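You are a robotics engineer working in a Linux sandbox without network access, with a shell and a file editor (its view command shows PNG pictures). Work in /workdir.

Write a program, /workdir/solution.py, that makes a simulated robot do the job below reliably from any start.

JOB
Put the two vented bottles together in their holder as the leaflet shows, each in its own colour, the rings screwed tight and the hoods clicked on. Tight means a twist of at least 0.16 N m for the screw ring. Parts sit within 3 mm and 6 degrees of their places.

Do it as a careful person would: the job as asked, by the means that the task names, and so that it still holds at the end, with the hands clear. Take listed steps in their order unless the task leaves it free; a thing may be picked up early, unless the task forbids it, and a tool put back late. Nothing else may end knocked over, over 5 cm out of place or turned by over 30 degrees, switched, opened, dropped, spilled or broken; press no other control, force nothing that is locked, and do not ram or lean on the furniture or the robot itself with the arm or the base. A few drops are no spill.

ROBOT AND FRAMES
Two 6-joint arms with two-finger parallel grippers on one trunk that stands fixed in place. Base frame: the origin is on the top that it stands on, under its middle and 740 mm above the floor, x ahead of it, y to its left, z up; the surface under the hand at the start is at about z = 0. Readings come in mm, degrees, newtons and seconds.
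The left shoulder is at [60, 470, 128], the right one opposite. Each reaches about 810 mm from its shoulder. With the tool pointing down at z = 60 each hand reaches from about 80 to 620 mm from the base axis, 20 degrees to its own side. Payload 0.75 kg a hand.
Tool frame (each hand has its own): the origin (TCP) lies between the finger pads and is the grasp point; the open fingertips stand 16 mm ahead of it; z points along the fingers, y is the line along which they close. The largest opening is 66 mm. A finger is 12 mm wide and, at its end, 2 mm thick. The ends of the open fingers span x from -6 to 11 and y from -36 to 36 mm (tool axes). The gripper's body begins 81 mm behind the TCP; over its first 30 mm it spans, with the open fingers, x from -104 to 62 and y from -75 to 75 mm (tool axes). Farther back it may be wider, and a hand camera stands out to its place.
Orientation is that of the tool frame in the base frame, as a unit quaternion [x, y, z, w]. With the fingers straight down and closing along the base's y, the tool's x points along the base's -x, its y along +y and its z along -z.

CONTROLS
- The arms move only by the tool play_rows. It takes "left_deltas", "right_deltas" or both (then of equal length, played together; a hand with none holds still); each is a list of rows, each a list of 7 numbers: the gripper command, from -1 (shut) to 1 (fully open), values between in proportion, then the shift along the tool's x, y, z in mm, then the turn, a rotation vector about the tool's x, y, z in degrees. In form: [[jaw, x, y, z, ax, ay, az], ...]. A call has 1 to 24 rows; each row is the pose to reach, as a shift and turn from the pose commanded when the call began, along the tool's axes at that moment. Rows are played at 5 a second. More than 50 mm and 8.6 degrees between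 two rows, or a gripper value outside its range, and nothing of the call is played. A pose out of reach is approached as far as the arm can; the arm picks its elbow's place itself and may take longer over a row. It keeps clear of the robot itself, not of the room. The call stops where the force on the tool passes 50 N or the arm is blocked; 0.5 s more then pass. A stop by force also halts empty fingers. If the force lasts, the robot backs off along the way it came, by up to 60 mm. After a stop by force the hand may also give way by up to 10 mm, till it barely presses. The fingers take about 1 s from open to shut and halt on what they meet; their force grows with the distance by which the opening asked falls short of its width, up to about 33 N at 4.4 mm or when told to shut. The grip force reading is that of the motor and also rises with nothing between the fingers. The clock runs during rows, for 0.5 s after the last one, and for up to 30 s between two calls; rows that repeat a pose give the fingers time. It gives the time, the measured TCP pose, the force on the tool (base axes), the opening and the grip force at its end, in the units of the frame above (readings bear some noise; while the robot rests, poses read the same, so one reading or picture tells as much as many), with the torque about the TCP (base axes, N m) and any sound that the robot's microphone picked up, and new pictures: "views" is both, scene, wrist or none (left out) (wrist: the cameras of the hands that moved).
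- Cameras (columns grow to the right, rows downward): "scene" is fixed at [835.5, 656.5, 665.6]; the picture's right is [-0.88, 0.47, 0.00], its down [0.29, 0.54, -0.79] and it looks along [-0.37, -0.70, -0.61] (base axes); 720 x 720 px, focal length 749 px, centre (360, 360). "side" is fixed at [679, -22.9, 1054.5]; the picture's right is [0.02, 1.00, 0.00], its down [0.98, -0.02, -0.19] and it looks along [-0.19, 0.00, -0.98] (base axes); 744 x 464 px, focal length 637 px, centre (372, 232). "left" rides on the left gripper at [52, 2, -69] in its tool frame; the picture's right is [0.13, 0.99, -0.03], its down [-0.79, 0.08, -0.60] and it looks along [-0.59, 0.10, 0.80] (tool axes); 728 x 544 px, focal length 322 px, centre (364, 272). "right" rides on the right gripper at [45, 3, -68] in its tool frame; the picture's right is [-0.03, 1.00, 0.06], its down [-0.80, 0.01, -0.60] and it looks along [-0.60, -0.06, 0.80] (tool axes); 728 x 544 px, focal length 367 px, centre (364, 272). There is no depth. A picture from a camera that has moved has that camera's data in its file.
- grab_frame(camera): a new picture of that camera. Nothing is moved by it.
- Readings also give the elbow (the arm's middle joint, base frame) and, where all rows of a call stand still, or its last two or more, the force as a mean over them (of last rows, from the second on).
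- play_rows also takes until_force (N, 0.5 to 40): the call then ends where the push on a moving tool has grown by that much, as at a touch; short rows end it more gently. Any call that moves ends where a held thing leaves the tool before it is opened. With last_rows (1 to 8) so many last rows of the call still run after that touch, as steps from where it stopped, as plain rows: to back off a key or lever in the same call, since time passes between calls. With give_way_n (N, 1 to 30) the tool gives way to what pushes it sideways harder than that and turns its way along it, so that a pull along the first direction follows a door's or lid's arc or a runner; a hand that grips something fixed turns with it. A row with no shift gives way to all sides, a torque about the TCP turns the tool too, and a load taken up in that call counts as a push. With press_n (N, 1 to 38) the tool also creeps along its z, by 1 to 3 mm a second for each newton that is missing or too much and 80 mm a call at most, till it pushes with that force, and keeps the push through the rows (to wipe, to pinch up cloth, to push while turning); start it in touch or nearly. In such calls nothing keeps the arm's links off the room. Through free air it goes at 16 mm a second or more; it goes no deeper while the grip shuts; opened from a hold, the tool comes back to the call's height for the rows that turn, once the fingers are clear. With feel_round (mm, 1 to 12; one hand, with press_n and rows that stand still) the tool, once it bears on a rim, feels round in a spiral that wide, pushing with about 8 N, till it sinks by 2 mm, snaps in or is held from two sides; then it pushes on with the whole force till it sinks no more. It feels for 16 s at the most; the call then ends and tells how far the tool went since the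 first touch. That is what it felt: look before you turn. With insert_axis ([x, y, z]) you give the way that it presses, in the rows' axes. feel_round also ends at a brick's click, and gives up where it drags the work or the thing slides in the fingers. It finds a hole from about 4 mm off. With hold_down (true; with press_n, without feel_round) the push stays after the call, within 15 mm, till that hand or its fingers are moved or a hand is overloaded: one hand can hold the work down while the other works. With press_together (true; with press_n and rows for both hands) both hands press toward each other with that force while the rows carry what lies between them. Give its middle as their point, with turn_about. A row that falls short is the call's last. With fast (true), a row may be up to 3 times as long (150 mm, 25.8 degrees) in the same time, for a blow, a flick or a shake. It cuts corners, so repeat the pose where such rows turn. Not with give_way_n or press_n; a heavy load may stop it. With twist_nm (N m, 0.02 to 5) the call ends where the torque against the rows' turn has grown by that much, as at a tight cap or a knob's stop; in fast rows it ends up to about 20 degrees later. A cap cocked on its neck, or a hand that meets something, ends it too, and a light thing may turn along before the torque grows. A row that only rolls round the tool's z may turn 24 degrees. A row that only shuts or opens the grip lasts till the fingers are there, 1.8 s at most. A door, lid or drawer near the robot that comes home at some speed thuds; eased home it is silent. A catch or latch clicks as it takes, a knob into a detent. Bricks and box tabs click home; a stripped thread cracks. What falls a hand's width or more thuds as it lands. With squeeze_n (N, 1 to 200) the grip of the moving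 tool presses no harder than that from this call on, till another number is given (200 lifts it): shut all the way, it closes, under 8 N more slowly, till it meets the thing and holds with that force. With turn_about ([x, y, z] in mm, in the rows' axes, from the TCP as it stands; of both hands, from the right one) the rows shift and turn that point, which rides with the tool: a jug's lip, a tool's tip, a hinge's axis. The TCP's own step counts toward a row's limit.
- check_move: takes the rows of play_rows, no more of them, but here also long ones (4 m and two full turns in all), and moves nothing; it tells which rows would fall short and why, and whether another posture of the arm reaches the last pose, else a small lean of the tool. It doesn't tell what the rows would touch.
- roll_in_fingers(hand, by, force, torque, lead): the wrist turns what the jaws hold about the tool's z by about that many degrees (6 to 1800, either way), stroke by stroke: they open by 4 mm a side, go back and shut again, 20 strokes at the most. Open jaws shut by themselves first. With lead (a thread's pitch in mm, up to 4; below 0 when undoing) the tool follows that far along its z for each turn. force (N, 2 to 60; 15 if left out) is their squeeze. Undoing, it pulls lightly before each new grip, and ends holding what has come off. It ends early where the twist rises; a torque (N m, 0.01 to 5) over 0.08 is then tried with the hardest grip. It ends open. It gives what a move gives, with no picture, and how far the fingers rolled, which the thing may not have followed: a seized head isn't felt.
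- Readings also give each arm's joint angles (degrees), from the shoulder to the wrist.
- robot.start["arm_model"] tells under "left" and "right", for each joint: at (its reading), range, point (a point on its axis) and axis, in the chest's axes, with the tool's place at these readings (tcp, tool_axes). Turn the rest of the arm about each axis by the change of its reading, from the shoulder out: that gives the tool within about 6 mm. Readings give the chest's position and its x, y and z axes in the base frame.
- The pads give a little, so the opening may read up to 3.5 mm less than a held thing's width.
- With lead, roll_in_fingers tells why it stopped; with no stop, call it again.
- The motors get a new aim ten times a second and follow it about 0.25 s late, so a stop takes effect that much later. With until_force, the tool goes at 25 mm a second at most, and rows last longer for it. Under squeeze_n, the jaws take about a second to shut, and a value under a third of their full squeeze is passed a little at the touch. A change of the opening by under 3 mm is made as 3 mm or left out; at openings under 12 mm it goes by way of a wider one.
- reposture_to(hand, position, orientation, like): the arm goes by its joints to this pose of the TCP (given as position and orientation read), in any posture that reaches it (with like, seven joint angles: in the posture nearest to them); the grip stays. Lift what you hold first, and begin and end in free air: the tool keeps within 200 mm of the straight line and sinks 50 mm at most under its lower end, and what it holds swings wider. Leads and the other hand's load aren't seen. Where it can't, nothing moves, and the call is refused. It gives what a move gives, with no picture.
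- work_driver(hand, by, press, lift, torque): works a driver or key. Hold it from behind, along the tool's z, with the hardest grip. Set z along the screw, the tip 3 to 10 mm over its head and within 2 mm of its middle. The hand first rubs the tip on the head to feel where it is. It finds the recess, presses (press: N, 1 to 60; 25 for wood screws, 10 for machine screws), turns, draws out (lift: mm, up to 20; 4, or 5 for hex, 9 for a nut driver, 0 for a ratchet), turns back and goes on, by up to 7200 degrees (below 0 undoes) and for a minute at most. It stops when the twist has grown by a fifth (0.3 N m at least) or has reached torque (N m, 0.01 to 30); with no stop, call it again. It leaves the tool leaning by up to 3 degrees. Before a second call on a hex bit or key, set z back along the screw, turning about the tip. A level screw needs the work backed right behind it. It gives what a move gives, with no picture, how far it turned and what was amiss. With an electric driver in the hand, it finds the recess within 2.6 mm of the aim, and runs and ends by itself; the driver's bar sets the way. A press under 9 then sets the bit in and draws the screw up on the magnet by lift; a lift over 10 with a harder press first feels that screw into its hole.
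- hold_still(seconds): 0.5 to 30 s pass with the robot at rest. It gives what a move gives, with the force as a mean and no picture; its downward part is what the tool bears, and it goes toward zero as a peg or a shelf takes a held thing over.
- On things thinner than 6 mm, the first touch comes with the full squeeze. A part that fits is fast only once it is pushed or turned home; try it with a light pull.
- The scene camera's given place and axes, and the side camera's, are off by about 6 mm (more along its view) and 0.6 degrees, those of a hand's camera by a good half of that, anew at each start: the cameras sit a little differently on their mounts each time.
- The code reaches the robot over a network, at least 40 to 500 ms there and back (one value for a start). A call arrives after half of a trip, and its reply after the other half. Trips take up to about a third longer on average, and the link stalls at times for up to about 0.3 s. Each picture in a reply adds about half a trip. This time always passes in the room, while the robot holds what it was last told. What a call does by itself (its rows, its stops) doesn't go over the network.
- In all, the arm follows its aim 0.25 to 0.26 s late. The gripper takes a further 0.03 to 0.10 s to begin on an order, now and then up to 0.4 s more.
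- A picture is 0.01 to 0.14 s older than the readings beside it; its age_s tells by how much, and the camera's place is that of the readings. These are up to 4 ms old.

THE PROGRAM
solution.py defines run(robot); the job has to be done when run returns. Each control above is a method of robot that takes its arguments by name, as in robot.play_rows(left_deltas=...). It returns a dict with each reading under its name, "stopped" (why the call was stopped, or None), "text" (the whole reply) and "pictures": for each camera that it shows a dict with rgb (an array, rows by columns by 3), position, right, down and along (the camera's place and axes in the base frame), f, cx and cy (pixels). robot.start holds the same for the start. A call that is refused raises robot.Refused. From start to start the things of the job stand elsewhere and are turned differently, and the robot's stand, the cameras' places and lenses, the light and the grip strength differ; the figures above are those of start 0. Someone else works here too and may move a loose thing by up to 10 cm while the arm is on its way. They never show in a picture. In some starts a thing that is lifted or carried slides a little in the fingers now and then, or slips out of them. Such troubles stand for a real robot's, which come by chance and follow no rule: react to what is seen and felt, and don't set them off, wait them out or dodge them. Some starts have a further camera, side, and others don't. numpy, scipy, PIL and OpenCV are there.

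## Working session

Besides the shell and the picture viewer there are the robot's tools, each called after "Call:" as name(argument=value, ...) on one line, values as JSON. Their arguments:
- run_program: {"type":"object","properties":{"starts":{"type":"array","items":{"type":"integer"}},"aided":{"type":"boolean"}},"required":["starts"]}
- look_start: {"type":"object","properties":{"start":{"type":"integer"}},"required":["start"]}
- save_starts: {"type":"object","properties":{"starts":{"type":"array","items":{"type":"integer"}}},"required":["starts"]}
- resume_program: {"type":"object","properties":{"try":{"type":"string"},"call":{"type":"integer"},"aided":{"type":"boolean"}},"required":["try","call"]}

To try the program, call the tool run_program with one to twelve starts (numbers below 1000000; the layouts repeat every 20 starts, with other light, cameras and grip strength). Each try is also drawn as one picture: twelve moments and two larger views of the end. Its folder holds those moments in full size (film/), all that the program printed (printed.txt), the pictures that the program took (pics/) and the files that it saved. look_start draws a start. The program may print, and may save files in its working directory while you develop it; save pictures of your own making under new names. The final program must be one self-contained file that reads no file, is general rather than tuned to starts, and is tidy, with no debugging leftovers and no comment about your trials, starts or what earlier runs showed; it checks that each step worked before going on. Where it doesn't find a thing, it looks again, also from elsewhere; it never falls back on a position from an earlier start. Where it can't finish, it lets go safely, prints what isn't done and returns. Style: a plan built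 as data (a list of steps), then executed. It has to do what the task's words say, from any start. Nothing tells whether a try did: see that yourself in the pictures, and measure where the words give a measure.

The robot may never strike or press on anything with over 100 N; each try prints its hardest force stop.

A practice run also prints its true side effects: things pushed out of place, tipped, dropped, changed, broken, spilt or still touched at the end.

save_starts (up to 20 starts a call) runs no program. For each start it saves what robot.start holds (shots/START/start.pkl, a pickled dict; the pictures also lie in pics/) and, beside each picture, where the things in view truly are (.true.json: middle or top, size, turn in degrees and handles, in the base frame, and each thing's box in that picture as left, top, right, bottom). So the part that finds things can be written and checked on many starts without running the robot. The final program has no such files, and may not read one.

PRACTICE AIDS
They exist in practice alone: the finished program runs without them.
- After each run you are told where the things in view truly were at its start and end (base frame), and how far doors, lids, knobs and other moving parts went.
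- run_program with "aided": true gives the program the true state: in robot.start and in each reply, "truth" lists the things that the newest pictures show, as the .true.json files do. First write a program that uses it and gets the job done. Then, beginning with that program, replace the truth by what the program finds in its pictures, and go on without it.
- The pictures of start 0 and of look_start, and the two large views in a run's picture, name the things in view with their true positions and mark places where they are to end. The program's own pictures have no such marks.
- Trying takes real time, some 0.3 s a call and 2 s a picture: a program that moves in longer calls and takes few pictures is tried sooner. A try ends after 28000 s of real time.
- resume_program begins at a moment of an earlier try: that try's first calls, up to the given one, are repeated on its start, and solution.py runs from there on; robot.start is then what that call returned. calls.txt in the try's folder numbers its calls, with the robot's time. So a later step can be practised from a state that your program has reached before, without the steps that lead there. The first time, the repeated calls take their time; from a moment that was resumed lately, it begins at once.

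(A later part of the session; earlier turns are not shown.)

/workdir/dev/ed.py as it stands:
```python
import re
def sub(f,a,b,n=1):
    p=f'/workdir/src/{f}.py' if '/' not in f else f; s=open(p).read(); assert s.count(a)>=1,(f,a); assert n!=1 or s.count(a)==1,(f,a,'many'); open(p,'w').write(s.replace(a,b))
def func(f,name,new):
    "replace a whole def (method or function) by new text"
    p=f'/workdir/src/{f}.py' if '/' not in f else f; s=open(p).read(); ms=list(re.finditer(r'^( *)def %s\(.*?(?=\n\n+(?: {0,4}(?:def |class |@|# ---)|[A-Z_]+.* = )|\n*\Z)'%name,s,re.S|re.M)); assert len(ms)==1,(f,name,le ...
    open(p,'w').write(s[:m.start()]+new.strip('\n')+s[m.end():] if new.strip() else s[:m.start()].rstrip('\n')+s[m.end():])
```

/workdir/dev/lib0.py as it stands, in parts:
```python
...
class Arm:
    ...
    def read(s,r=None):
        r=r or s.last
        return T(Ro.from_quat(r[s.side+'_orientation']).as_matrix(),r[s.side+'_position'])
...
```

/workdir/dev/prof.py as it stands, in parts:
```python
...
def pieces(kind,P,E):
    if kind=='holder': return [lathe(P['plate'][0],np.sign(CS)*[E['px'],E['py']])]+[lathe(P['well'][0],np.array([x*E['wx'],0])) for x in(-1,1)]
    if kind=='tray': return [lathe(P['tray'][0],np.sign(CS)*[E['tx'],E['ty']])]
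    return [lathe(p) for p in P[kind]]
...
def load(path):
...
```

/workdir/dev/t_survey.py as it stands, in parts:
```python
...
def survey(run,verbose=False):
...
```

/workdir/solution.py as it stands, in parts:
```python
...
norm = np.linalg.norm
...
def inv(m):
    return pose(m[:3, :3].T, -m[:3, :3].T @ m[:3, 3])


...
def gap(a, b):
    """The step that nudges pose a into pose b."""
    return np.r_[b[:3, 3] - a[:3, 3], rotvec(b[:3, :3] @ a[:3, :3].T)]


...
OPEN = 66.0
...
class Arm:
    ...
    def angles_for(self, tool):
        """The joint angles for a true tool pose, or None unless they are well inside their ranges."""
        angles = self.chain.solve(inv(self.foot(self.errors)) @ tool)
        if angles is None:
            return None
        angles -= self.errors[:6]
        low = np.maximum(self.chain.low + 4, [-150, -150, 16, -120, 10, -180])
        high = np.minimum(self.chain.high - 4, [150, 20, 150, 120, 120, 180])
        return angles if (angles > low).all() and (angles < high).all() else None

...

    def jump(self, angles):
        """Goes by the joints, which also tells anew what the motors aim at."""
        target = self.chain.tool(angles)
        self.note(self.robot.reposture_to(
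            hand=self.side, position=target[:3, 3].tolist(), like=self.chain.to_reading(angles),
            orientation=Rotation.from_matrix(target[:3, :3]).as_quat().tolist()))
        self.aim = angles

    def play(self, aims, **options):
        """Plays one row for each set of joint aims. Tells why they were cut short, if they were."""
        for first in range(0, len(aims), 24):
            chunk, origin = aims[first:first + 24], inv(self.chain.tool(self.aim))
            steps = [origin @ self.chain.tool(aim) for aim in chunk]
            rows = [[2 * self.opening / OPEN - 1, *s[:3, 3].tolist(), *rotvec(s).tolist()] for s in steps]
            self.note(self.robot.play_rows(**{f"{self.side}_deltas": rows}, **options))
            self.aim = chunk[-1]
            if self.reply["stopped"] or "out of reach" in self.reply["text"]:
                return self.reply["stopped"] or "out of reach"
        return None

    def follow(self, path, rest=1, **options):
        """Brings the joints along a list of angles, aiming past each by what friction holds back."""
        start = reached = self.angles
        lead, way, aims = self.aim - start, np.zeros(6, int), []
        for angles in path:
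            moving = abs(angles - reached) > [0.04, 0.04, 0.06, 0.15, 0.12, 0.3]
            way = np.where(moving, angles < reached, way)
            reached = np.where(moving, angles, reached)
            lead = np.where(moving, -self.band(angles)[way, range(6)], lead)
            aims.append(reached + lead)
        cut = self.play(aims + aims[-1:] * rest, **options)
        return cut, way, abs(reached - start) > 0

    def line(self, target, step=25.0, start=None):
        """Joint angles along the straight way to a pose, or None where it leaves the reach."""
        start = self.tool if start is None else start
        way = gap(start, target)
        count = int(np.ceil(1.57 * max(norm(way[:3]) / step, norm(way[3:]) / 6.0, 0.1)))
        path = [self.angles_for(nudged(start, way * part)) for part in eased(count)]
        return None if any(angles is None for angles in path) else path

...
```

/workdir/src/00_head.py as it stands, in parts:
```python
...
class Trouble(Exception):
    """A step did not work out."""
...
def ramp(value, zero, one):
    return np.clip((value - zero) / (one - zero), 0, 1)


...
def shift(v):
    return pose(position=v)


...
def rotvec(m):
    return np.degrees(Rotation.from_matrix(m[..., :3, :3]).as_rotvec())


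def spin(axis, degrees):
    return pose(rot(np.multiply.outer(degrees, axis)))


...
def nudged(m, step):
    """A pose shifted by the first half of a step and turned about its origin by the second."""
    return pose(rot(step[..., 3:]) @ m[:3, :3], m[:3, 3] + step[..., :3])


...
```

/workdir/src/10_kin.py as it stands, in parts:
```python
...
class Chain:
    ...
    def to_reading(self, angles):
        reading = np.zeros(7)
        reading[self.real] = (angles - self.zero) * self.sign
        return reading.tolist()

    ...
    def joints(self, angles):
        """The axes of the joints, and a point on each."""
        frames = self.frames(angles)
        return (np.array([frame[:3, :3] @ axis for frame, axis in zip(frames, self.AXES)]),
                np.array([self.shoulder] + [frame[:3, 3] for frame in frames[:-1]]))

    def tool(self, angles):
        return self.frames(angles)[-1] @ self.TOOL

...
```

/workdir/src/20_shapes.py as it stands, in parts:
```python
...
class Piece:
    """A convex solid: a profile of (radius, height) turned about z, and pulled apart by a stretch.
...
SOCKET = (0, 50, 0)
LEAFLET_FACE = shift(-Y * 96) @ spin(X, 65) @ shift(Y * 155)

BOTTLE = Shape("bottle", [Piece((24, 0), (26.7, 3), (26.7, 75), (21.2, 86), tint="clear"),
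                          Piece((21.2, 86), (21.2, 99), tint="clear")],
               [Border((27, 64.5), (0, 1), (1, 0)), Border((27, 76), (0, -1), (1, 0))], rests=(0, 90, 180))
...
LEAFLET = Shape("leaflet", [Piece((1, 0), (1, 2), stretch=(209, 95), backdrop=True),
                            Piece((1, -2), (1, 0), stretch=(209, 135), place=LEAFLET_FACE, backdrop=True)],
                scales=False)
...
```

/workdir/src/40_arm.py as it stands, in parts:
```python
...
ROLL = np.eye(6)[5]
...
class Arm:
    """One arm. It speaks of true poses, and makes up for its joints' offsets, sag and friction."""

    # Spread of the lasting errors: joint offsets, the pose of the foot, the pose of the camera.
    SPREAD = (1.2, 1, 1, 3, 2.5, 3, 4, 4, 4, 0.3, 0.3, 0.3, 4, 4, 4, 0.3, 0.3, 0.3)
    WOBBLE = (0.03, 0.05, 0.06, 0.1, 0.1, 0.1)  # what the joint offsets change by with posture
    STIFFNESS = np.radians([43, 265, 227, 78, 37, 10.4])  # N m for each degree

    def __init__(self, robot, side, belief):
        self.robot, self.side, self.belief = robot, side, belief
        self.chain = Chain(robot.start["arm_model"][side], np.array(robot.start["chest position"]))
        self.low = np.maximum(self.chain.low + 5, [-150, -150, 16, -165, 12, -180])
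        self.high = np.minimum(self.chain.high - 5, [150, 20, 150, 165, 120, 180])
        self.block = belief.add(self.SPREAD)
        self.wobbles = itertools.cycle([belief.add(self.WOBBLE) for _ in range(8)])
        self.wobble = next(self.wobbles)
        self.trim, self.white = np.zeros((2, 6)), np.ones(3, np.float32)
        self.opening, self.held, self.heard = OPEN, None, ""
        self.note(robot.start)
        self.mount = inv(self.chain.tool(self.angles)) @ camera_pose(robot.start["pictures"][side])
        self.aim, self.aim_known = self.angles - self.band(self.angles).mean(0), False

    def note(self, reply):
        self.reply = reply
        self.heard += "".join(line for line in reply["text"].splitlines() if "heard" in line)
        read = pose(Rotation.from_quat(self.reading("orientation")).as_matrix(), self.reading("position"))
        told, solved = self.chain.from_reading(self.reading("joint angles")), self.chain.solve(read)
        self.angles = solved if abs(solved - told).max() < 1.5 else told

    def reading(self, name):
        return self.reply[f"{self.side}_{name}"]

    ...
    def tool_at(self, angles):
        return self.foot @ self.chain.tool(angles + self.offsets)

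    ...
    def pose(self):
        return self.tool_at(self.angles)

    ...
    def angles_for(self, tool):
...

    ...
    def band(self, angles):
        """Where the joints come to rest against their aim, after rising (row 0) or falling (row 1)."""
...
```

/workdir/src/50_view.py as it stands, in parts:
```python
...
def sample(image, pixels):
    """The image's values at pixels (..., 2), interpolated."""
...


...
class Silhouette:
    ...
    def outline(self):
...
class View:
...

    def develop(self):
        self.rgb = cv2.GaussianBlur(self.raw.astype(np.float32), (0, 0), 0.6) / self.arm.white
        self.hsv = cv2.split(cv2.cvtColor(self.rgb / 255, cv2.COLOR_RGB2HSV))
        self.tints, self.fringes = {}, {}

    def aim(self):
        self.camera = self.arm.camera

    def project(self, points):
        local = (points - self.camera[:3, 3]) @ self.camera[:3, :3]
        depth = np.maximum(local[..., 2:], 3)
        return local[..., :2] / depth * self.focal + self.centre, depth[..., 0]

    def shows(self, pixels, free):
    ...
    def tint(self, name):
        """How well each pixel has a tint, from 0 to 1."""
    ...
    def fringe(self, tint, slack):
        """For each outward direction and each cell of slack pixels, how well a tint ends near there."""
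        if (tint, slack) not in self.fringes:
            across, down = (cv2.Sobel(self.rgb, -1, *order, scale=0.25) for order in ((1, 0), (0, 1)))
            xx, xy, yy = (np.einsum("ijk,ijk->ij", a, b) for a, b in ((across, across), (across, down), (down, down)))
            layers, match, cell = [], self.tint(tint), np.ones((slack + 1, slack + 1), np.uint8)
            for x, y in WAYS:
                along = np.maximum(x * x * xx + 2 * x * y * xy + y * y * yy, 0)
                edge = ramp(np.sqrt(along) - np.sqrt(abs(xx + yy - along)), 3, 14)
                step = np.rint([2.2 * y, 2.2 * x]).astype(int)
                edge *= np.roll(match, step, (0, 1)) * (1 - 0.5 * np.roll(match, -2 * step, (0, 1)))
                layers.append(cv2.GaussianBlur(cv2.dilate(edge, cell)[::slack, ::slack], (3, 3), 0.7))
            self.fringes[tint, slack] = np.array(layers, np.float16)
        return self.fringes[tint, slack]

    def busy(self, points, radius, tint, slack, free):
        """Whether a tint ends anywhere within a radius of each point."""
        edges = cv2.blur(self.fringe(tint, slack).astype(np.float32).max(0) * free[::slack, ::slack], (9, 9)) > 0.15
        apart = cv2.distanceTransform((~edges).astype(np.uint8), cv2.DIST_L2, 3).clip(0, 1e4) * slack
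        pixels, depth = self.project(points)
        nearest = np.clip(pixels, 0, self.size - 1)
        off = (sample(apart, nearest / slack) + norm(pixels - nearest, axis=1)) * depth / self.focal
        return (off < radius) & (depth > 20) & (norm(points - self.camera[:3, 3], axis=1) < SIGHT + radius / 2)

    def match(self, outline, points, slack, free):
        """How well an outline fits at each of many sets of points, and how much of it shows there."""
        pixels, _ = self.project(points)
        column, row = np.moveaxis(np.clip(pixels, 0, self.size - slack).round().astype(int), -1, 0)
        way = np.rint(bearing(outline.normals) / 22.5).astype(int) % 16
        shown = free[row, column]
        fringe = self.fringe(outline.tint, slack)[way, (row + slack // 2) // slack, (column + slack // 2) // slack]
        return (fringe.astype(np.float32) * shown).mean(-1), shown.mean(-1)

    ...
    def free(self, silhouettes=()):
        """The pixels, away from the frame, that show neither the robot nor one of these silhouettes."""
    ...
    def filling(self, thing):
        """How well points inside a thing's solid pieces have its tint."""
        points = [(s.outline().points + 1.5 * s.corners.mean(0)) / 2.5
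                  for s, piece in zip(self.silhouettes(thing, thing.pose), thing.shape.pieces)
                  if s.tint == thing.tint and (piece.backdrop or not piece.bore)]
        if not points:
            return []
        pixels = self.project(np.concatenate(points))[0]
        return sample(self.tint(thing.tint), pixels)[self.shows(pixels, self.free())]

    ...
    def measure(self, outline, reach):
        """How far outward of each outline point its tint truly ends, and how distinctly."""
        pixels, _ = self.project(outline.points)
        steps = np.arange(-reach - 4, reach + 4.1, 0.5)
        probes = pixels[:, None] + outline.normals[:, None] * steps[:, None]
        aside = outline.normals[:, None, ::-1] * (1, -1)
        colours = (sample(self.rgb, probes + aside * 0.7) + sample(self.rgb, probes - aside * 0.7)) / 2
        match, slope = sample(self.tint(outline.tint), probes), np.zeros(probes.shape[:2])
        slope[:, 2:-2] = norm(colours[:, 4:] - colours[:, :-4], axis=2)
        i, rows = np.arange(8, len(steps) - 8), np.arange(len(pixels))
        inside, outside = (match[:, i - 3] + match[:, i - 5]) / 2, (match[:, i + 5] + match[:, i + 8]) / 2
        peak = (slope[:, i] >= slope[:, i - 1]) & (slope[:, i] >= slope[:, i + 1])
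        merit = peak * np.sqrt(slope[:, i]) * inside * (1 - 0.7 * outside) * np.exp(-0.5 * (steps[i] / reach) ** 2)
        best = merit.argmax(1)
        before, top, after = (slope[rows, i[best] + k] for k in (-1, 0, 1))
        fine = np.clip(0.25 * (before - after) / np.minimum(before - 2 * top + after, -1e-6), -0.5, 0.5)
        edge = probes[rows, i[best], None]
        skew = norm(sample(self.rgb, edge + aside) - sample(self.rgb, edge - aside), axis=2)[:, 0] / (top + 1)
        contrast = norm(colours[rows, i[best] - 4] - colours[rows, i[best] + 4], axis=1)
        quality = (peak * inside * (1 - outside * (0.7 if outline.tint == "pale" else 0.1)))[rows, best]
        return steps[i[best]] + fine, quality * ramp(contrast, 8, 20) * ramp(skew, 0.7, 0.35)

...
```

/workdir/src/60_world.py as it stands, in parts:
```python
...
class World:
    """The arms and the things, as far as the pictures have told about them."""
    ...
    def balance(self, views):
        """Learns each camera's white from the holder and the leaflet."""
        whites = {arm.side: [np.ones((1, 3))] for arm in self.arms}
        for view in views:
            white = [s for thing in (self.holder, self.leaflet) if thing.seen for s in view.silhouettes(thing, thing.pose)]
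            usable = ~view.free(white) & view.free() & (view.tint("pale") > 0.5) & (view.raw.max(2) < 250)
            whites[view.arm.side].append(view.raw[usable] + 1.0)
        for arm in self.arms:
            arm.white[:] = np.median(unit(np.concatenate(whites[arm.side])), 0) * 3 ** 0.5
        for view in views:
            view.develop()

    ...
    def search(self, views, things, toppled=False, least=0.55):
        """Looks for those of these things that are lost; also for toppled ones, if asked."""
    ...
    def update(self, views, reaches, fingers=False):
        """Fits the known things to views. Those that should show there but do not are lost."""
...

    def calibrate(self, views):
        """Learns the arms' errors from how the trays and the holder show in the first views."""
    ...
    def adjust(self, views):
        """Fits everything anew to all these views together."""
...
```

View /workdir/v/a.png

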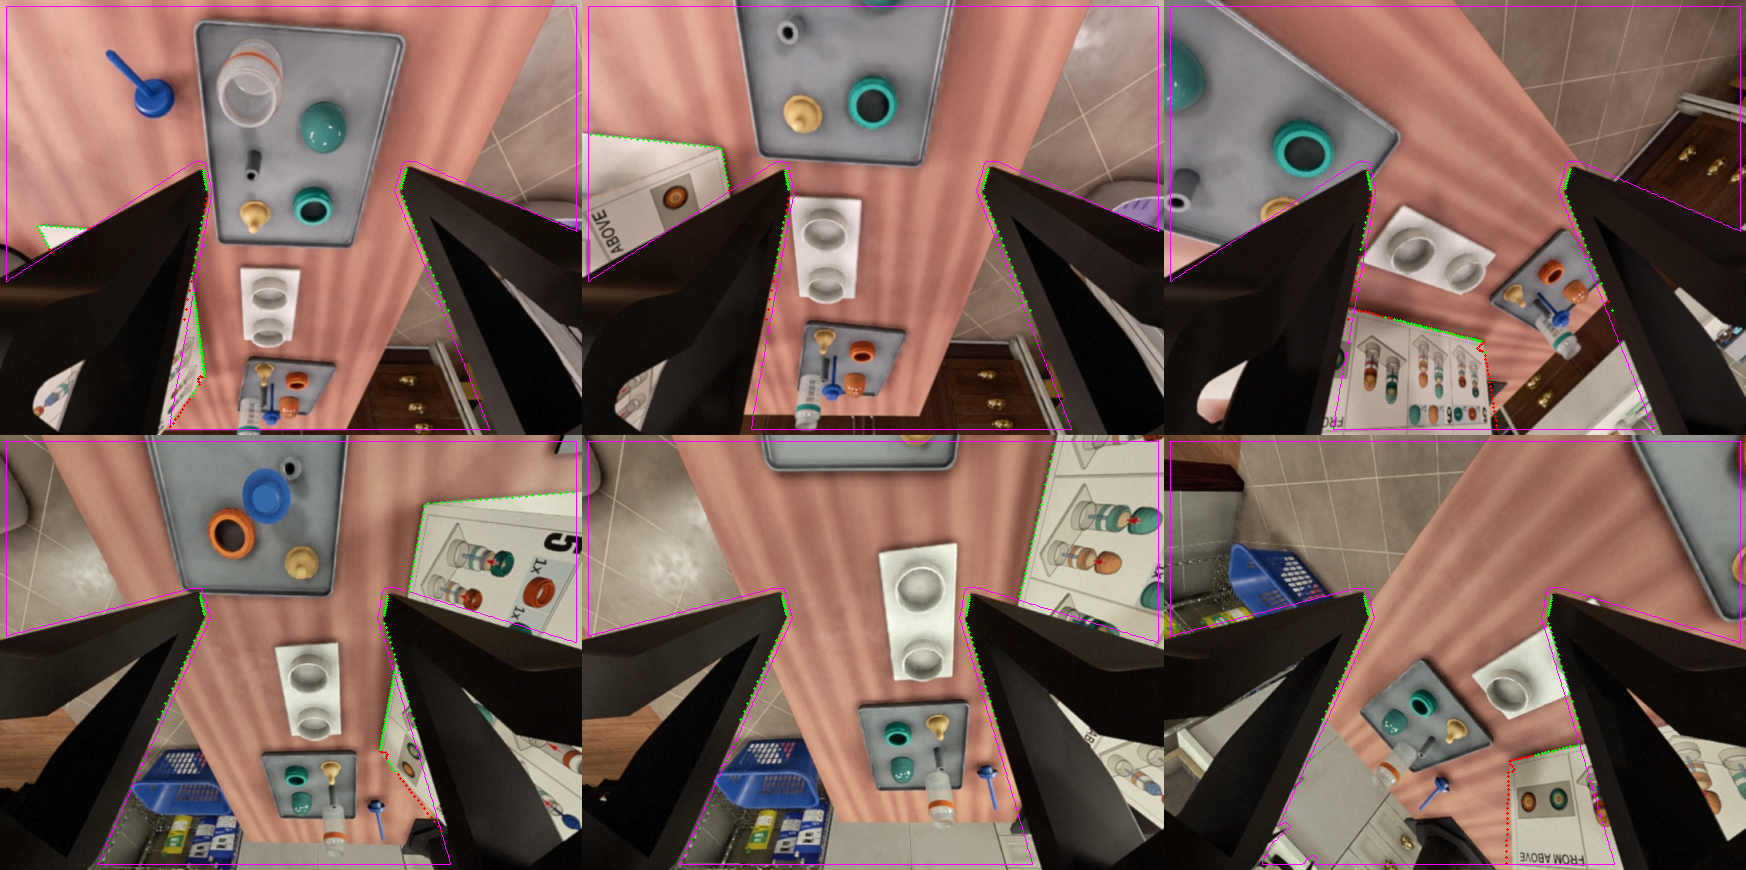

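```bash
cd /workdir && cat > dev/t_leaf.py <<'E'
from t_survey import *
def disc(self,views):
    self.calibrate(views); self.adjust(views); self.search(views,[self.leaflet],least=.3); self.search(views,self.parts); self.adjust(views)
World.discover=disc
for s in sys.argv[1:]:
    w,views,T=survey(f'runs/011_start{s}'); b=copy.deepcopy(vars(w.belief)); keep=LEAFLET.pieces[1]
    for ang in (58,60,62,64,66,68):
        out=[]
        for z in (0,3,6):
            LEAFLET.pieces[1]=Piece((1,-2),(1,0),stretch=(209,140),place=shift([0,-96,z])@spin(X,ang)@shift(Y*155),backdrop=True)
            vars(w.belief).update(copy.deepcopy(b)); e=w.fit(views,[w.leaflet],(4,3))[1][w.leaflet]; out.append('%.2f'%e.support)
        print(s,ang,*out)
    LEAFLET.pieces[1]=keep
E
(python3 dev/t_leaf.py 7 10 > v/o1.txt 2>&1 & python3 dev/t_leaf.py 5 18 > v/o2.txt 2>&1; wait); paste v/o1.txt v/o2.txt
```

```text
7 58 0.79 0.80 0.82	5 58 0.82 0.86 0.88
7 60 0.82 0.86 0.86	5 60 0.91 0.92 0.91
7 62 0.86 0.84 0.81	5 62 0.87 0.84 0.81
7 64 0.82 0.80 0.79	5 64 0.83 0.82 0.80
7 66 0.80 0.80 0.79	5 66 0.82 0.80 0.80
7 68 0.80 0.79 0.78	5 68 0.81 0.80 0.80
10 58 0.83 0.85 0.87	18 58 0.78 0.79 0.80
10 60 0.85 0.92 0.91	18 60 0.81 0.82 0.81
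10 62 0.90 0.88 0.84	18 62 0.81 0.79 0.77
10 64 0.85 0.83 0.82	18 64 0.78 0.77 0.75
10 66 0.83 0.82 0.81	18 66 0.77 0.76 0.75
10 68 0.83 0.81 0.81	18 68 0.76 0.75 0.74
```

```bash
cd /workdir && cat runs/007_start0/my.txt | cut -c1-220 | head -60; cat runs/008_start0/my.txt | cut -c1-260 | head -30; cat dev/e7.py; python3 - <<'E'
import pickle
log=pickle.load(open('runs/008_start0/log.pkl','rb'))
for n,k,r in log:
    if 'snap' in r['text']: print(r['text']); print(list(r)); break
E
```

```text
press 12 [-5.89, -6.56, 0.57] [-1.4 -1.9  9.8 -0.8  0.5  0.2] ring [404 -61 115] y58 t1; vented bottle [405 -61  59] y123 t0; holder [403  -2  16] y93 t0;
10 roll -96.8 lag 0.7 [-1.6 -0.0  9.5] 0.04 ring [404 -59 115] y-6 t1; vented bottle [405 -60  59] y121 t1; holder [403  -2  16] y93 t0;
11 roll -32.8 lag 0.8 [-1.0 -0.4  9.4] 0.04 ring [405 -59 115] y-69 t2; vented bottle [404 -61  59] y112 t2; holder [402  -3  16] y92 t0;
12 roll 31.2 lag 0.4 [-1.0 -1.3  8.8] 0.06 ring [404 -60 114] y-134 t1; vented bottle [404 -61  59] y91 t1; holder [402  -3  16] y92 t0;
13 roll 95.2 lag 0.4 [-1.0 -0.8  8.6] 0.02 ring [404 -59 114] y162 t1; vented bottle [404 -60  59] y36 t1; holder [402  -3  16] y92 t0;
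14 roll 159.2 lag 0.7 [-1.3 -0.7  8.3] 0.07 ring [404 -59 114] y99 t1; vented bottle [404 -60  59] y-1 t1; holder [402  -3  16] y92 t0;
open [-0.0  0.9  8.0] ring [405 -59 113] y98 t0; vented bottle [405 -59  58] y-1 t0; holder [402  -3  16] y92 t0;
press 15 [1.75, 2.11, 13.44] [-0.6 -0.8  7.6 -0.1 -0.0 -0.0] ring [404 -60 113] y98 t0; vented bottle [404 -60  58] y-1 t0; holder [402  -3  16] y92 t0;
21 roll -96.8 lag 0.8 [-0.5 -1.0  7.3] 0.08 ring [404 -59 113] y35 t0; vented bottle [404 -60  58] y-1 t0; holder [402  -3  16] y92 t0;
22 roll -32.8 lag 0.8 [-1.0 -1.3  6.6] 0.06 ring [405 -59 112] y-29 t0; vented bottle [405 -59  58] y-2 t0; holder [402  -3  16] y92 t0;
23 roll 31.2 lag 0.8 [-1.5 -0.8  6.1] 0.06 ring [405 -59 112] y-93 t0; vented bottle [405 -59  58] y-2 t0; holder [402  -3  16] y92 t0;
24 roll 95.2 lag 0.7 [-1.3  0.5  5.7] 0.07 ring [405 -59 111] y-157 t0; vented bottle [405 -59  58] y-2 t0; holder [402  -3  16] y92 t0;
25 roll 159.2 lag 0.6 [-0.6  0.4  5.2] 0.11 ring [405 -59 111] y139 t0; vented bottle [405 -59  58] y-3 t0; holder [402  -3  16] y92 t0;
open [0.4 1.1 4.6] ring [405 -59 111] y138 t0; vented bottle [405 -59  58] y-3 t0; holder [402  -3  16] y92 t0;
press 20 [0.98, 1.37, 15.72] [ 0.5 -0.4  5.8 -0.0 -0.1 -0.1] ring [405 -60 111] y139 t0; vented bottle [405 -60  58] y-3 t0; holder [402  -2  16] y92 t0;
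32 roll -96.8 lag 0.3 [ 0.6 -1.0  5.2] 0.12 ring [405 -59 110] y75 t0; vented bottle [405 -59  58] y-3 t0; holder [402  -2  16] y92 t0;
33 roll -32.8 lag 0.9 [-1.0 -1.5  4.9] 0.25 ring [405 -59 110] y12 t0; vented bottle [405 -59  58] y-29 t0; holder [402  -2  16] y92 t0;
34 roll 31.2 lag 0.9 [-1.6 -0.1  5.0] 0.3 ring [405 -59 110] y-52 t0; vented bottle [405 -59  58] y-90 t0; holder [402  -2  16] y92 t0;
35 roll 95.2 lag 1.0 [-2.3  0.7  4.9] 0.21 ring [404 -59 110] y-116 t0; vented bottle [404 -59  58] y-153 t0; holder [402  -2  16] y92 t0;
36 roll 159.2 lag 0.9 [-0.8  0.7  4.9] 0.16 ring [405 -59 110] y180 t0; vented bottle [404 -59  58] y143 t0; holder [402  -2  16] y92 t0;
open [0.2 1.7 5.3] ring [405 -59 110] y179 t0; vented bottle [405 -59  58] y142 t0; holder [402  -2  16] y92 t0;
press 28 [4.69, 4.87, 25.33] [ 0.3 -0.1  4.5 -0.0 -0.3  0.1] ring [405 -59 110] y179 t0; vented bottle [405 -59  58] y143 t0; holder [402  -2  16] y92 t0;
44 roll -96.8 lag 0.9 [-0.3 -1.1  4.6] 0.24 ring [404 -59 110] y116 t0; vented bottle [404 -59  58] y81 t0; holder [402  -2  16] y92 t0;
45 roll -32.8 lag 1.1 [-0.7 -1.1  4.6] 0.29 ring [405 -59 110] y52 t0; vented bottle [405 -59  58] y23 t0; holder [402  -2  16] y92 t0;
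46 roll 31.2 lag 0.9 [-1.4 -0.5  4.5] 0.25 ring [405 -59 110] y-12 t0; vented bottle [405 -59  58] y-40 t0; holder [402  -2  16] y92 t0;
47 roll 95.2 lag 1.1 [-1.7  0.3  4.5] 0.29 ring [405 -59 110] y-76 t0; vented bottle [405 -59  58] y-104 t0; holder [402  -2  16] y92 t0;
48 roll 159.2 lag 0.8 [-1.2  0.2  4.6] 0.27 ring [404 -60 110] y-140 t0; vented bottle [404 -60  58] y-168 t0; holder [402  -2  16] y92 t0;
open [-0.4  1.1  3.7] ring [405 -59 110] y-140 t0; vented bottle [405 -59  58] y-169 t0; holder [402  -2  16] y92 t0;
press 35 [6.69, 7.67, 33.66] [ 0.8 -0.7  4.0  0.1 -0.3  0.0] ring [405 -60 109] y-140 t0; vented bottle [405 -60  58] y-169 t0; holder [402  -2  16] y92 t0;
55 roll -96.9 lag 1.0 [ 0.5 -2.0  3.8] 0.3 ring [405 -60 109] y157 t0; vented bottle [405 -60  58] y128 t0; holder [402  -2  16] y92 t0;
56 roll -32.9 lag 1.1 [-0.5 -2.0  4.0] 0.3 ring [405 -59 109] y93 t0; vented bottle [406 -59  58] y64 t0; holder [402  -2  16] y92 t0;
57 roll 31.1 lag 1.3 [-2.9 -0.4  3.9] 0.33 ring [404 -59 109] y29 t0; vented bottle [404 -59  58] y1 t0; holder [402  -2  16] y92 t0;
58 roll 95.1 lag 1.0 [-2.5  0.8  3.8] 0.3 ring [404 -59 109] y-35 t0; vented bottle [404 -59  58] y-64 t0; holder [402  -2  16] y92 t0;
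59 roll 159.1 lag 1.1 [-1.6 -0.1  3.8] 0.33 ring [404 -60 109] y-99 t0; vented bottle [404 -60  58] y-128 t0; holder [402  -2  16] y92 t0;
open [-0.8 -0.0  4.4] ring [404 -59 110] y-100 t0; vented bottle [404 -59  58] y-129 t0; holder [402  -2  16] y92 t0;
64 end ring [404 -59 110] y-100 t0; vented bottle [404 -59  58] y-129 t0; holder [402  -2  16] y92 t0;
width 48.4 14.2 [ 0.5  1.2  0.3  0.0 -0.2 -0.4]
15 lifted hood [ 482 -334  185] y113 t0;
in hand [ 0.7 -0.0  0.4]
19 hover hood [405 -59 155] y146 t0; ring [404 -59 110] y-100 t0; vented bottle [404 -59  58] y-129 t0; holder [402  -2  16] y92 t0;
20 hover hood [404 -60 155] y146 t0; ring [404 -59 110] y-100 t0; vented bottle [404 -59  58] y-129 t0; holder [402  -2  16] y92 t0;
  dz 10 [ 0.2 -0.4 10.9 -0.0 -0.1  0.0] [ 7.9 10.3  2.0] hood [406 -59 146] y145 t0; ring [404 -59 110] y-100 t0; vented bottle [404 -59  58] y-129 t0; holder [402  -2  16] y92 t0;
  dz 5 [ 0.6  0.1  7.0 -0.0 -0.1  0.1] [ 9.3 10.6  2.5] hood [406 -58 143] y145 t0; ring [404 -59 110] y-100 t0; vented bottle [404 -59  58] y-129 t0; holder [402  -2  16] y92 t0;
  dz 0 [ 0.4 -0.2  5.0  0.3 -0.3  0.0] [8.0 9.4 5.2] hood [406 -58 140] y145 t0; ring [404 -59 110] y-100 t0; vented bottle [404 -59  58] y-129 t0; holder [402  -2  16] y92 t0;
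press 6 [-4.66, -4.92, -0.97] 49.9 [-1.3 -1.6  3.6 -0.2  0.2 -0.0] hood [404 -60 139] y145 t1; ring [404 -59 110] y-100 t0; vented bottle [404 -59  58] y-129 t0; holder [402  -2  16] y92 t0;
press 10 [-4.5, -5.12, 4.02] 49.9 [-0.6 -1.2  1.0 -0.4  0.4 -0.0] hood [405 -60 136] y145 t1; ring [404 -60 110] y-100 t0; vented bottle [404 -60  58] y-128 t0; holder [402  -2  16] y92 t0;
press 14 [1.63, 1.88, 13.07] 49.9 [-0.1 -0.5  0.8 -0.2  0.0  0.0] hood [405 -59 136] y145 t0; ring [405 -59 110] y-100 t0; vented bottle [405 -59  58] y-128 t0; holder [402  -2  16] y92 t0;
   # 27 play_rows ['heard: snap'] None
press 18 [-3.96, -3.62, 12.28] 49.9 [-0.4 -0.8 -0.4 -0.2  0.0  0.0] hood [405 -59 135] y145 t0; ring [405 -59 110] y-100 t0; vented bottle [405 -59  58] y-128 t0; holder [402  -2  16] y92 t0;
press 22 [-2.58, -2.62, 18.53] 49.9 [-0.4 -0.8 -0.5 -0.2  0.0  0.0] hood [405 -59 135] y145 t0; ring [405 -59 110] y-100 t0; vented bottle [405 -59  58] y-128 t0; holder [402  -2  16] y92 t0;
press 26 [2.71, 3.45, 23.63] 49.9 [-0.1 -0.5 -0.6 -0.1  0.1  0.0] hood [405 -59 135] y145 t0; ring [405 -59 109] y-100 t0; vented bottle [405 -59  58] y-128 t0; holder [402  -2  16] y92 t0;
press 30 [0.15, 0.78, 26.1] 49.9 [-0.3 -0.7 -0.7 -0.2 -0.1  0.0] hood [405 -59 135] y145 t0; ring [405 -59 109] y-100 t0; vented bottle [405 -59  58] y-128 t0; holder [402  -2  16] y92 t0;
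press 35 [-2.8, -2.82, 28.09] 49.9 [-0.3 -0.9 -1.0 -0.2 -0.1  0.0] hood [405 -59 135] y145 t0; ring [405 -59 109] y-100 t0; vented bottle [405 -59  58] y-128 t0; holder [402  -2  16] y92 t0;
press 0 [-0.61, -1.42, 3.12] 49.9 [-0.2 -0.8 -0.5 -0.2 -0.1  0.0] hood [405 -59 135] y145 t0; ring [405 -59 110] y-100 t0; vented bottle [405 -59  58] y-128 t0; holder [402  -2  16] y92 t0;
35 end hood [405 -59 135] y145 t0; ring [405 -59 110] y-100 t0; vented bottle [405 -59  58] y-128 t0; holder [402  -2  16] y92 t0;
36 end hood [405 -59 135] y145 t0; ring [405 -59 110] y-100 t0; vented bottle [405 -59  58] y-128 t0; holder [402  -2  16] y92 t0;
def experiment(robot):
    A=arms_for(robot); a=A['right']; b=A['left']; tr=robot.start['truth']; N=['holder']
    h=near(tr,'holder',Z); s=h['size'][0]/210; z0=h['centre'][2]-16*s; u=heading(h['yaw']); u*=np.sign(u[1]); c=np.array([*h['centre'][:2],z0]); well=c-57*s*u
    H=pose(np.array([u,np.cross(Z,u),Z]).T,c); H1=pose(rot(Z*90),[428,0,z0])
    br=a.bearing(well); G=pose(pointing(br,10),well+heading(br+90)*29.2*s+Z*(16+TIP))
    a.jump(a.angles_for(shift(Z*150)@G)); a.move(shift(Z*70)@G,views='wrist'); a.settle(shift(Z*25)@G,1,2); a.grip(20); a.move(G,8)
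    say(a.grip(0,squeeze_n=25),gap(G,a.tool),now(robot,N,c))
    a.move(H1@inv(H)@shift(Z*1)@a.tool,10,free=False); say(now(robot,N,c)); a.grip(20); a.move(shift(Z*150)@a.tool,views='wrist'); say(now(robot,N,c)); a.grip(OPEN)
    b.jump(b.angles_for(pose(pointing(-30,10),[450,300,260]))); b.move(pose(pointing(-75,45),[480,150,300]))
    for roll in (0,90,-90):
        a.move(pose(pointing(48,10,roll),[400,-110,130]),rest=2); robot.grab_frame(camera='left')
    for w in (45,25,10):
        a.grip(w,views='wrist'); b.grip(w,views='wrist')
t: 317.6
left_position: [468.3, 107.9, 185.6]
left_orientation: [0.787, 0.59, -0.139, 0.114]
left_wrist_force: [-6.7, 4.0, -2.5]
left_mean force: [-7.14, 4.97, -2.45]
left_ft_torque: [0.01, -0.05, 0.07]
left_width: 66.1
left_grasp_force: 0.1
left_joint angles: [34.6, 34.2, 0.0, 50.0, 19.2, 88.1, -71.1]
left_elbow: [238.8, 346.0, 343.3]
right_position: [405.2, -62.1, 137.2]
right_orientation: [-0.42, 0.907, 0.019, -0.016]
right_wrist_force: [-2.9, -3.7, 11.8]
right_mean force: [-3.96, -3.62, 12.28]
right_ft_torque: [0.07, -0.23, -0.05]
right_width: 49.9
right_grasp_force: 16.4
right_joint angles: [48.7, 39.8, 0.0, 47.1, 2.8, 94.0, -0.8]
right_elbow: [217.0, -290.9, 321.2]
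right joints allow a turn about the tool's z of: [170.0, -170.0]
chest position: [0.0, -0.1, 128.0]
chest axes: [[1.0, 0.0, 0.0002], [0.0, 1.0, 0.0], [-0.0002, 0.0, 1.0]]
heard: snap
['stopped', 'text', 't', 'left_position', 'left_orientation', 'left_wrist_force', 'left_mean force', 'left_ft_torque', 'left_width', 'left_grasp_force', 'left_joint angles', 'left_elbow', 'right_position', 'right_orientation', 'right_wrist_force', 'right_mean force', 'right_ft_torque', 'right_width', 'right_grasp_force', 'right_joint angles', 'right_elbow', "right joints allow a turn about the tool's z of", 'chest position', 'chest axes', 'heard', 'truth', 'pictures', 'wall']
```

```bash
cd /workdir && python3 - <<'E'
import sys; sys.path.insert(0,'dev')
from ed import *
import pickle
log=pickle.load(open('runs/008_start0/log.pkl','rb'))
print([r['heard'] for n,k,r in log if 'heard' in r])
sub('20_shapes','LEAFLET_FACE = shift(-Y * 96) @ spin(X, 65) @ shift(Y * 155)','LEAFLET_FACE = shift((0, -96, 5)) @ spin(X, 60) @ shift(Y * 155)')
sub('20_shapes','stretch=(209, 135)','stretch=(209, 142)')
sub('20_shapes','''[Piece((24, 0), (26.7, 3), (26.7, 75), (21.2, 86), tint="clear"),
                          Piece((21.2, 86), (21.2, 99), tint="clear")],''','''[Piece((24, 0), (26.7, 3), (26.7, 75), (21.2, 86), bore=(18, 2), tint="clear"),
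                          Piece((21.2, 86), (21.2, 99), bore=(18, 2), tint="clear")],''')
func('50_view','develop','''
    def develop(self):
        """Balances the picture's white, and works out how well each pixel has each tint."""
        self.rgb = cv2.GaussianBlur(self.raw.astype(np.float32), (0, 0), 0.6) / self.arm.white
        hue, saturation, value = cv2.split(cv2.cvtColor(self.rgb / 255, cv2.COLOR_RGB2HSV))
        lit, warmth = ramp(value, 0.08, 0.16), (self.rgb[..., 0] - self.rgb[..., 2]) / (255 * value + 10)
        tints = {name: lit * ramp(abs((hue - centre + 180) % 360 - 180), width + 10, width)
                 * ramp(saturation, least - 0.12, least) for name, (centre, width, least) in HUES.items()}
        tints["pale"] = tints["clear"] = lit * ramp(warmth, 0.24, 0.14) * ramp(saturation, 0.5, 0.38)
        tints["dark"] = ramp(value, 0.45, 0.3)
        self.tints = {name: (255 * match).astype(np.uint8) for name, match in tints.items()}
        self.fringes = {}
''')
func('50_view','tint','''
    def tinted(self, pixels, tint):
        return sample(self.tints[tint], pixels) / 255
''')
sub('50_view','layers, match, cell = [], self.tint(tint), np','layers, match, cell = [], self.tints[tint] / np.float32(255), np')
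sub('50_view','self.fringes[tint, slack] = np.array(layers, np.float16)','self.fringes = {(tint, slack): (255 * np.array(layers)).astype(np.uint8)}')
sub('50_view','cv2.blur(self.fringe(tint, slack).astype(np.float32).max(0) * free[::slack, ::slack], (9, 9)) > 0.15','cv2.blur(self.fringe(tint, slack).max(0) * free[::slack, ::slack], (9, 9)) > 38')
sub('50_view','return (fringe.astype(np.float32) * shown).mean(-1), shown.mean(-1)','return (fringe * shown).mean(-1) / 255, shown.mean(-1)')
sub('50_view','sample(self.tint(thing.tint), pixels)[','self.tinted(pixels, thing.tint)[')
sub('50_view','sample(self.tint(outline.tint), probes)','self.tinted(probes, outline.tint)')
sub('60_world','(view.tint("pale") > 0.5)','(view.tints["pale"] > 128)')
sub('40_arm','''        self.heard += "".join(line for line in reply["text"].splitlines() if "heard" in line)
''','''        self.heard += str(reply.get("heard", ""))
''')
sub('40_arm','[-150, -150, 16, -165, 12, -180]','[-150, -150, 12, -170, 10, -180]')
sub('40_arm','[150, 20, 150, 165, 120, 180]','[150, 25, 155, 170, 125, 180]')
sub('40_arm','self.chain.low + 5','self.chain.low + 4')
sub('40_arm','self.chain.high - 5','self.chain.high - 4')
func('40_arm','allows','''
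    def allows(self, angles, margin=0):
        return ((angles > self.low + margin) & (angles < self.high - margin)).all(-1)

    def raised(self, angles, height):
        """The posture that has the tool so much higher, as nearly as the arm can."""
        return np.clip(self.angles_for(shift(Z * height) @ self.tool_at(angles)), self.low + 1, self.high - 1)
''')
open('src/40_arm.py','w').write(open('src/40_arm.py').read().rstrip('\n')+'\n') if 0 else None
s=open('src/40_arm.py').read().rstrip('\n')
s+='''

    def jump(self, angles):
        """Lets the robot find its own way to a posture, which also tells what the motors aim at."""
        aim = angles - self.band(angles).mean(0)
        target = self.chain.tool(aim)
        self.note(self.robot.reposture_to(
            hand=self.side, position=target[:3, 3].tolist(), like=self.chain.to_reading(aim),
            orientation=Rotation.from_matrix(target[:3, :3]).as_quat().tolist()))
        self.aim, self.aim_known = aim, True
        self.check()

    def play(self, aims, **options):
        """Plays one row for each set of joint aims."""
        for chunk in np.array_split(aims, -(-len(aims) // 24)):
            steps = inv(self.chain.tool(self.aim)) @ self.chain.tool(chunk)
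            rows = np.c_[np.full(len(chunk), 2 * self.opening / OPEN - 1), steps[:, :3, 3], rotvec(steps)]
            self.note(self.robot.play_rows(**{f"{self.side}_deltas": rows.tolist()}, **options))
            self.aim = chunk[-1]
            self.check()

    def check(self):
        if self.reply["stopped"] or "out of reach" in self.reply["text"]:
            self.aim, self.aim_known = self.angles - self.band(self.angles).mean(0), False
            raise Trouble(f"the {self.side} arm stopped: {self.reply['stopped'] or 'out of reach'}")

    def follow(self, path, free=True):
        """Brings the joints along a path, aiming past each posture by what friction holds back.

        In free air, what is left over at the end teaches how much that is.
        """
        start = reached = self.angles
        lead, way, aims = self.aim - start, np.zeros(6, int), []
        for angles in path:
            moving = abs(angles - reached) > self.LEAST_STEP
            way = np.where(moving, angles < reached, way)
            reached = np.where(moving, angles, reached)
            lead = np.where(moving, -self.band(angles)[way, range(6)], lead)
            aims.append(reached + lead)
        self.play(aims + aims[-1:])
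        if free:
            miss = np.clip(self.angles - reached, -0.5, 0.5) * (reached != start)
            self.trim[way, range(6)] = np.clip(self.trim[way, range(6)] + 0.6 * miss, -1.5, 1.5)

    def route(self, postures):
        """A path that eases from each posture to the next, at a pace that rows allow."""
        legs = []
        for a, b in zip(postures, postures[1:]):
            tools = self.chain.tool(np.linspace(a, b, 21))
            steps = inv(tools[:-1]) @ tools[1:]
            rows = 20 * max(norm(steps[:, :3, 3], axis=1).max() / 32, norm(rotvec(steps), axis=1).max() / 6.5)
            legs.append(a + (b - a) * eased(rows))
        return np.concatenate(legs)

    def move(self, target, pace=20.0, free=True):
        """Goes straight to a pose, by at most so many mm a row."""
        way = gap(self.pose, target)
        path = self.angles_for(nudged(self.pose, way * eased(max(norm(way[:3]) / pace, norm(way[3:]) / 5))))
        if not self.allows(path, -3).all():
            raise Trouble(f"the {self.side} arm does not reach")
        self.follow(path, free)

    def settle(self, target, within=0.8, pace=20.0):
        """Goes straight to a pose in free air, and corrects until the readings agree with it."""
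        for _ in range(5):
            self.move(target, pace)
            if norm(gap(self.pose, target) * (1, 1, 0.6, 0.7, 0.7, 0.2)) < within:
                break

    def push(self, at, force):
        """Pushes down with a force, held up over a pose by what the tool bears on."""
        angles = self.angles_for(shift(Z * (self.pose[2, 3] - at[2, 3])) @ at)
        axes, pivots = self.chain.joints(angles)
        torques = (np.cross(self.chain.tool(angles)[:3, 3] - pivots, -Z * force) * axes).sum(1) / 1000
        aim = angles + torques / self.STIFFNESS - self.band(angles).mean(0)
        self.play([*np.linspace(self.aim, aim, 5)[1:], aim])

    def roll(self, degrees):
        """Turns the last joint alone. Tells the torque about the vertical that is read afterwards."""
        self.play(np.linspace(self.aim, self.aim + ROLL * degrees, int(abs(degrees) / 18) + 2)[1:])
        return self.reading("ft_torque")[2]

    def open(self, opening=OPEN):
        if opening != self.opening:
            self.opening = opening
            self.play([self.aim])

    def shut(self, squeeze):
        self.opening = 0
        self.play([self.aim], squeeze_n=squeeze)
        return self.reading("width")


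'''
open('src/40_arm.py','w').write(s)
sub('40_arm','''    STIFFNESS =''','''    LEAST_STEP = (0.04, 0.04, 0.06, 0.15, 0.12, 0.3)
    STIFFNESS =''')
func('00_head','eased','''
def eased(rows):
    """Shares of a way that would take so many rows at full pace, with a gentle start and end."""
    return (1 - np.cos(np.linspace(0, np.pi, int(rows * np.pi / 2) + 2)[1:, None])) / 2
''')
E
python3 - <<'E'
import sys; sys.path.insert(0,'/workdir/dev')
from load import *
s=pickle.load(open('/workdir/shots/0/start.pkl','rb'))
class R: start=s
w=World(R()); print(w.left.chain.low,w.left.chain.high,w.left.chain.zero,w.left.chain.sign); print(w.right.chain.low,w.right.chain.high,w.right.chain.zero, w.right.angles)
E
```

```text
['snap']
[-175.0 -182.8   -9.2 -175.0 -105.0 -175.1] [175.0  -8.8 166.8 175.0 126.0 174.9] [ -0.0 -78.8 -11.2   0.0  -0.0  -0.1] [-1.0  1.0  1.0 -1.0  1.0 -1.0]
[-175.0 -182.8   -9.2 -175.0 -105.0 -175.0] [175.0  -8.8 166.8 175.0 126.0 175.0] [  0.0 -78.8 -11.2  -0.0  -0.0   0.0] [ 53.7 -54.0  47.7   0.1  97.8  53.3]
```

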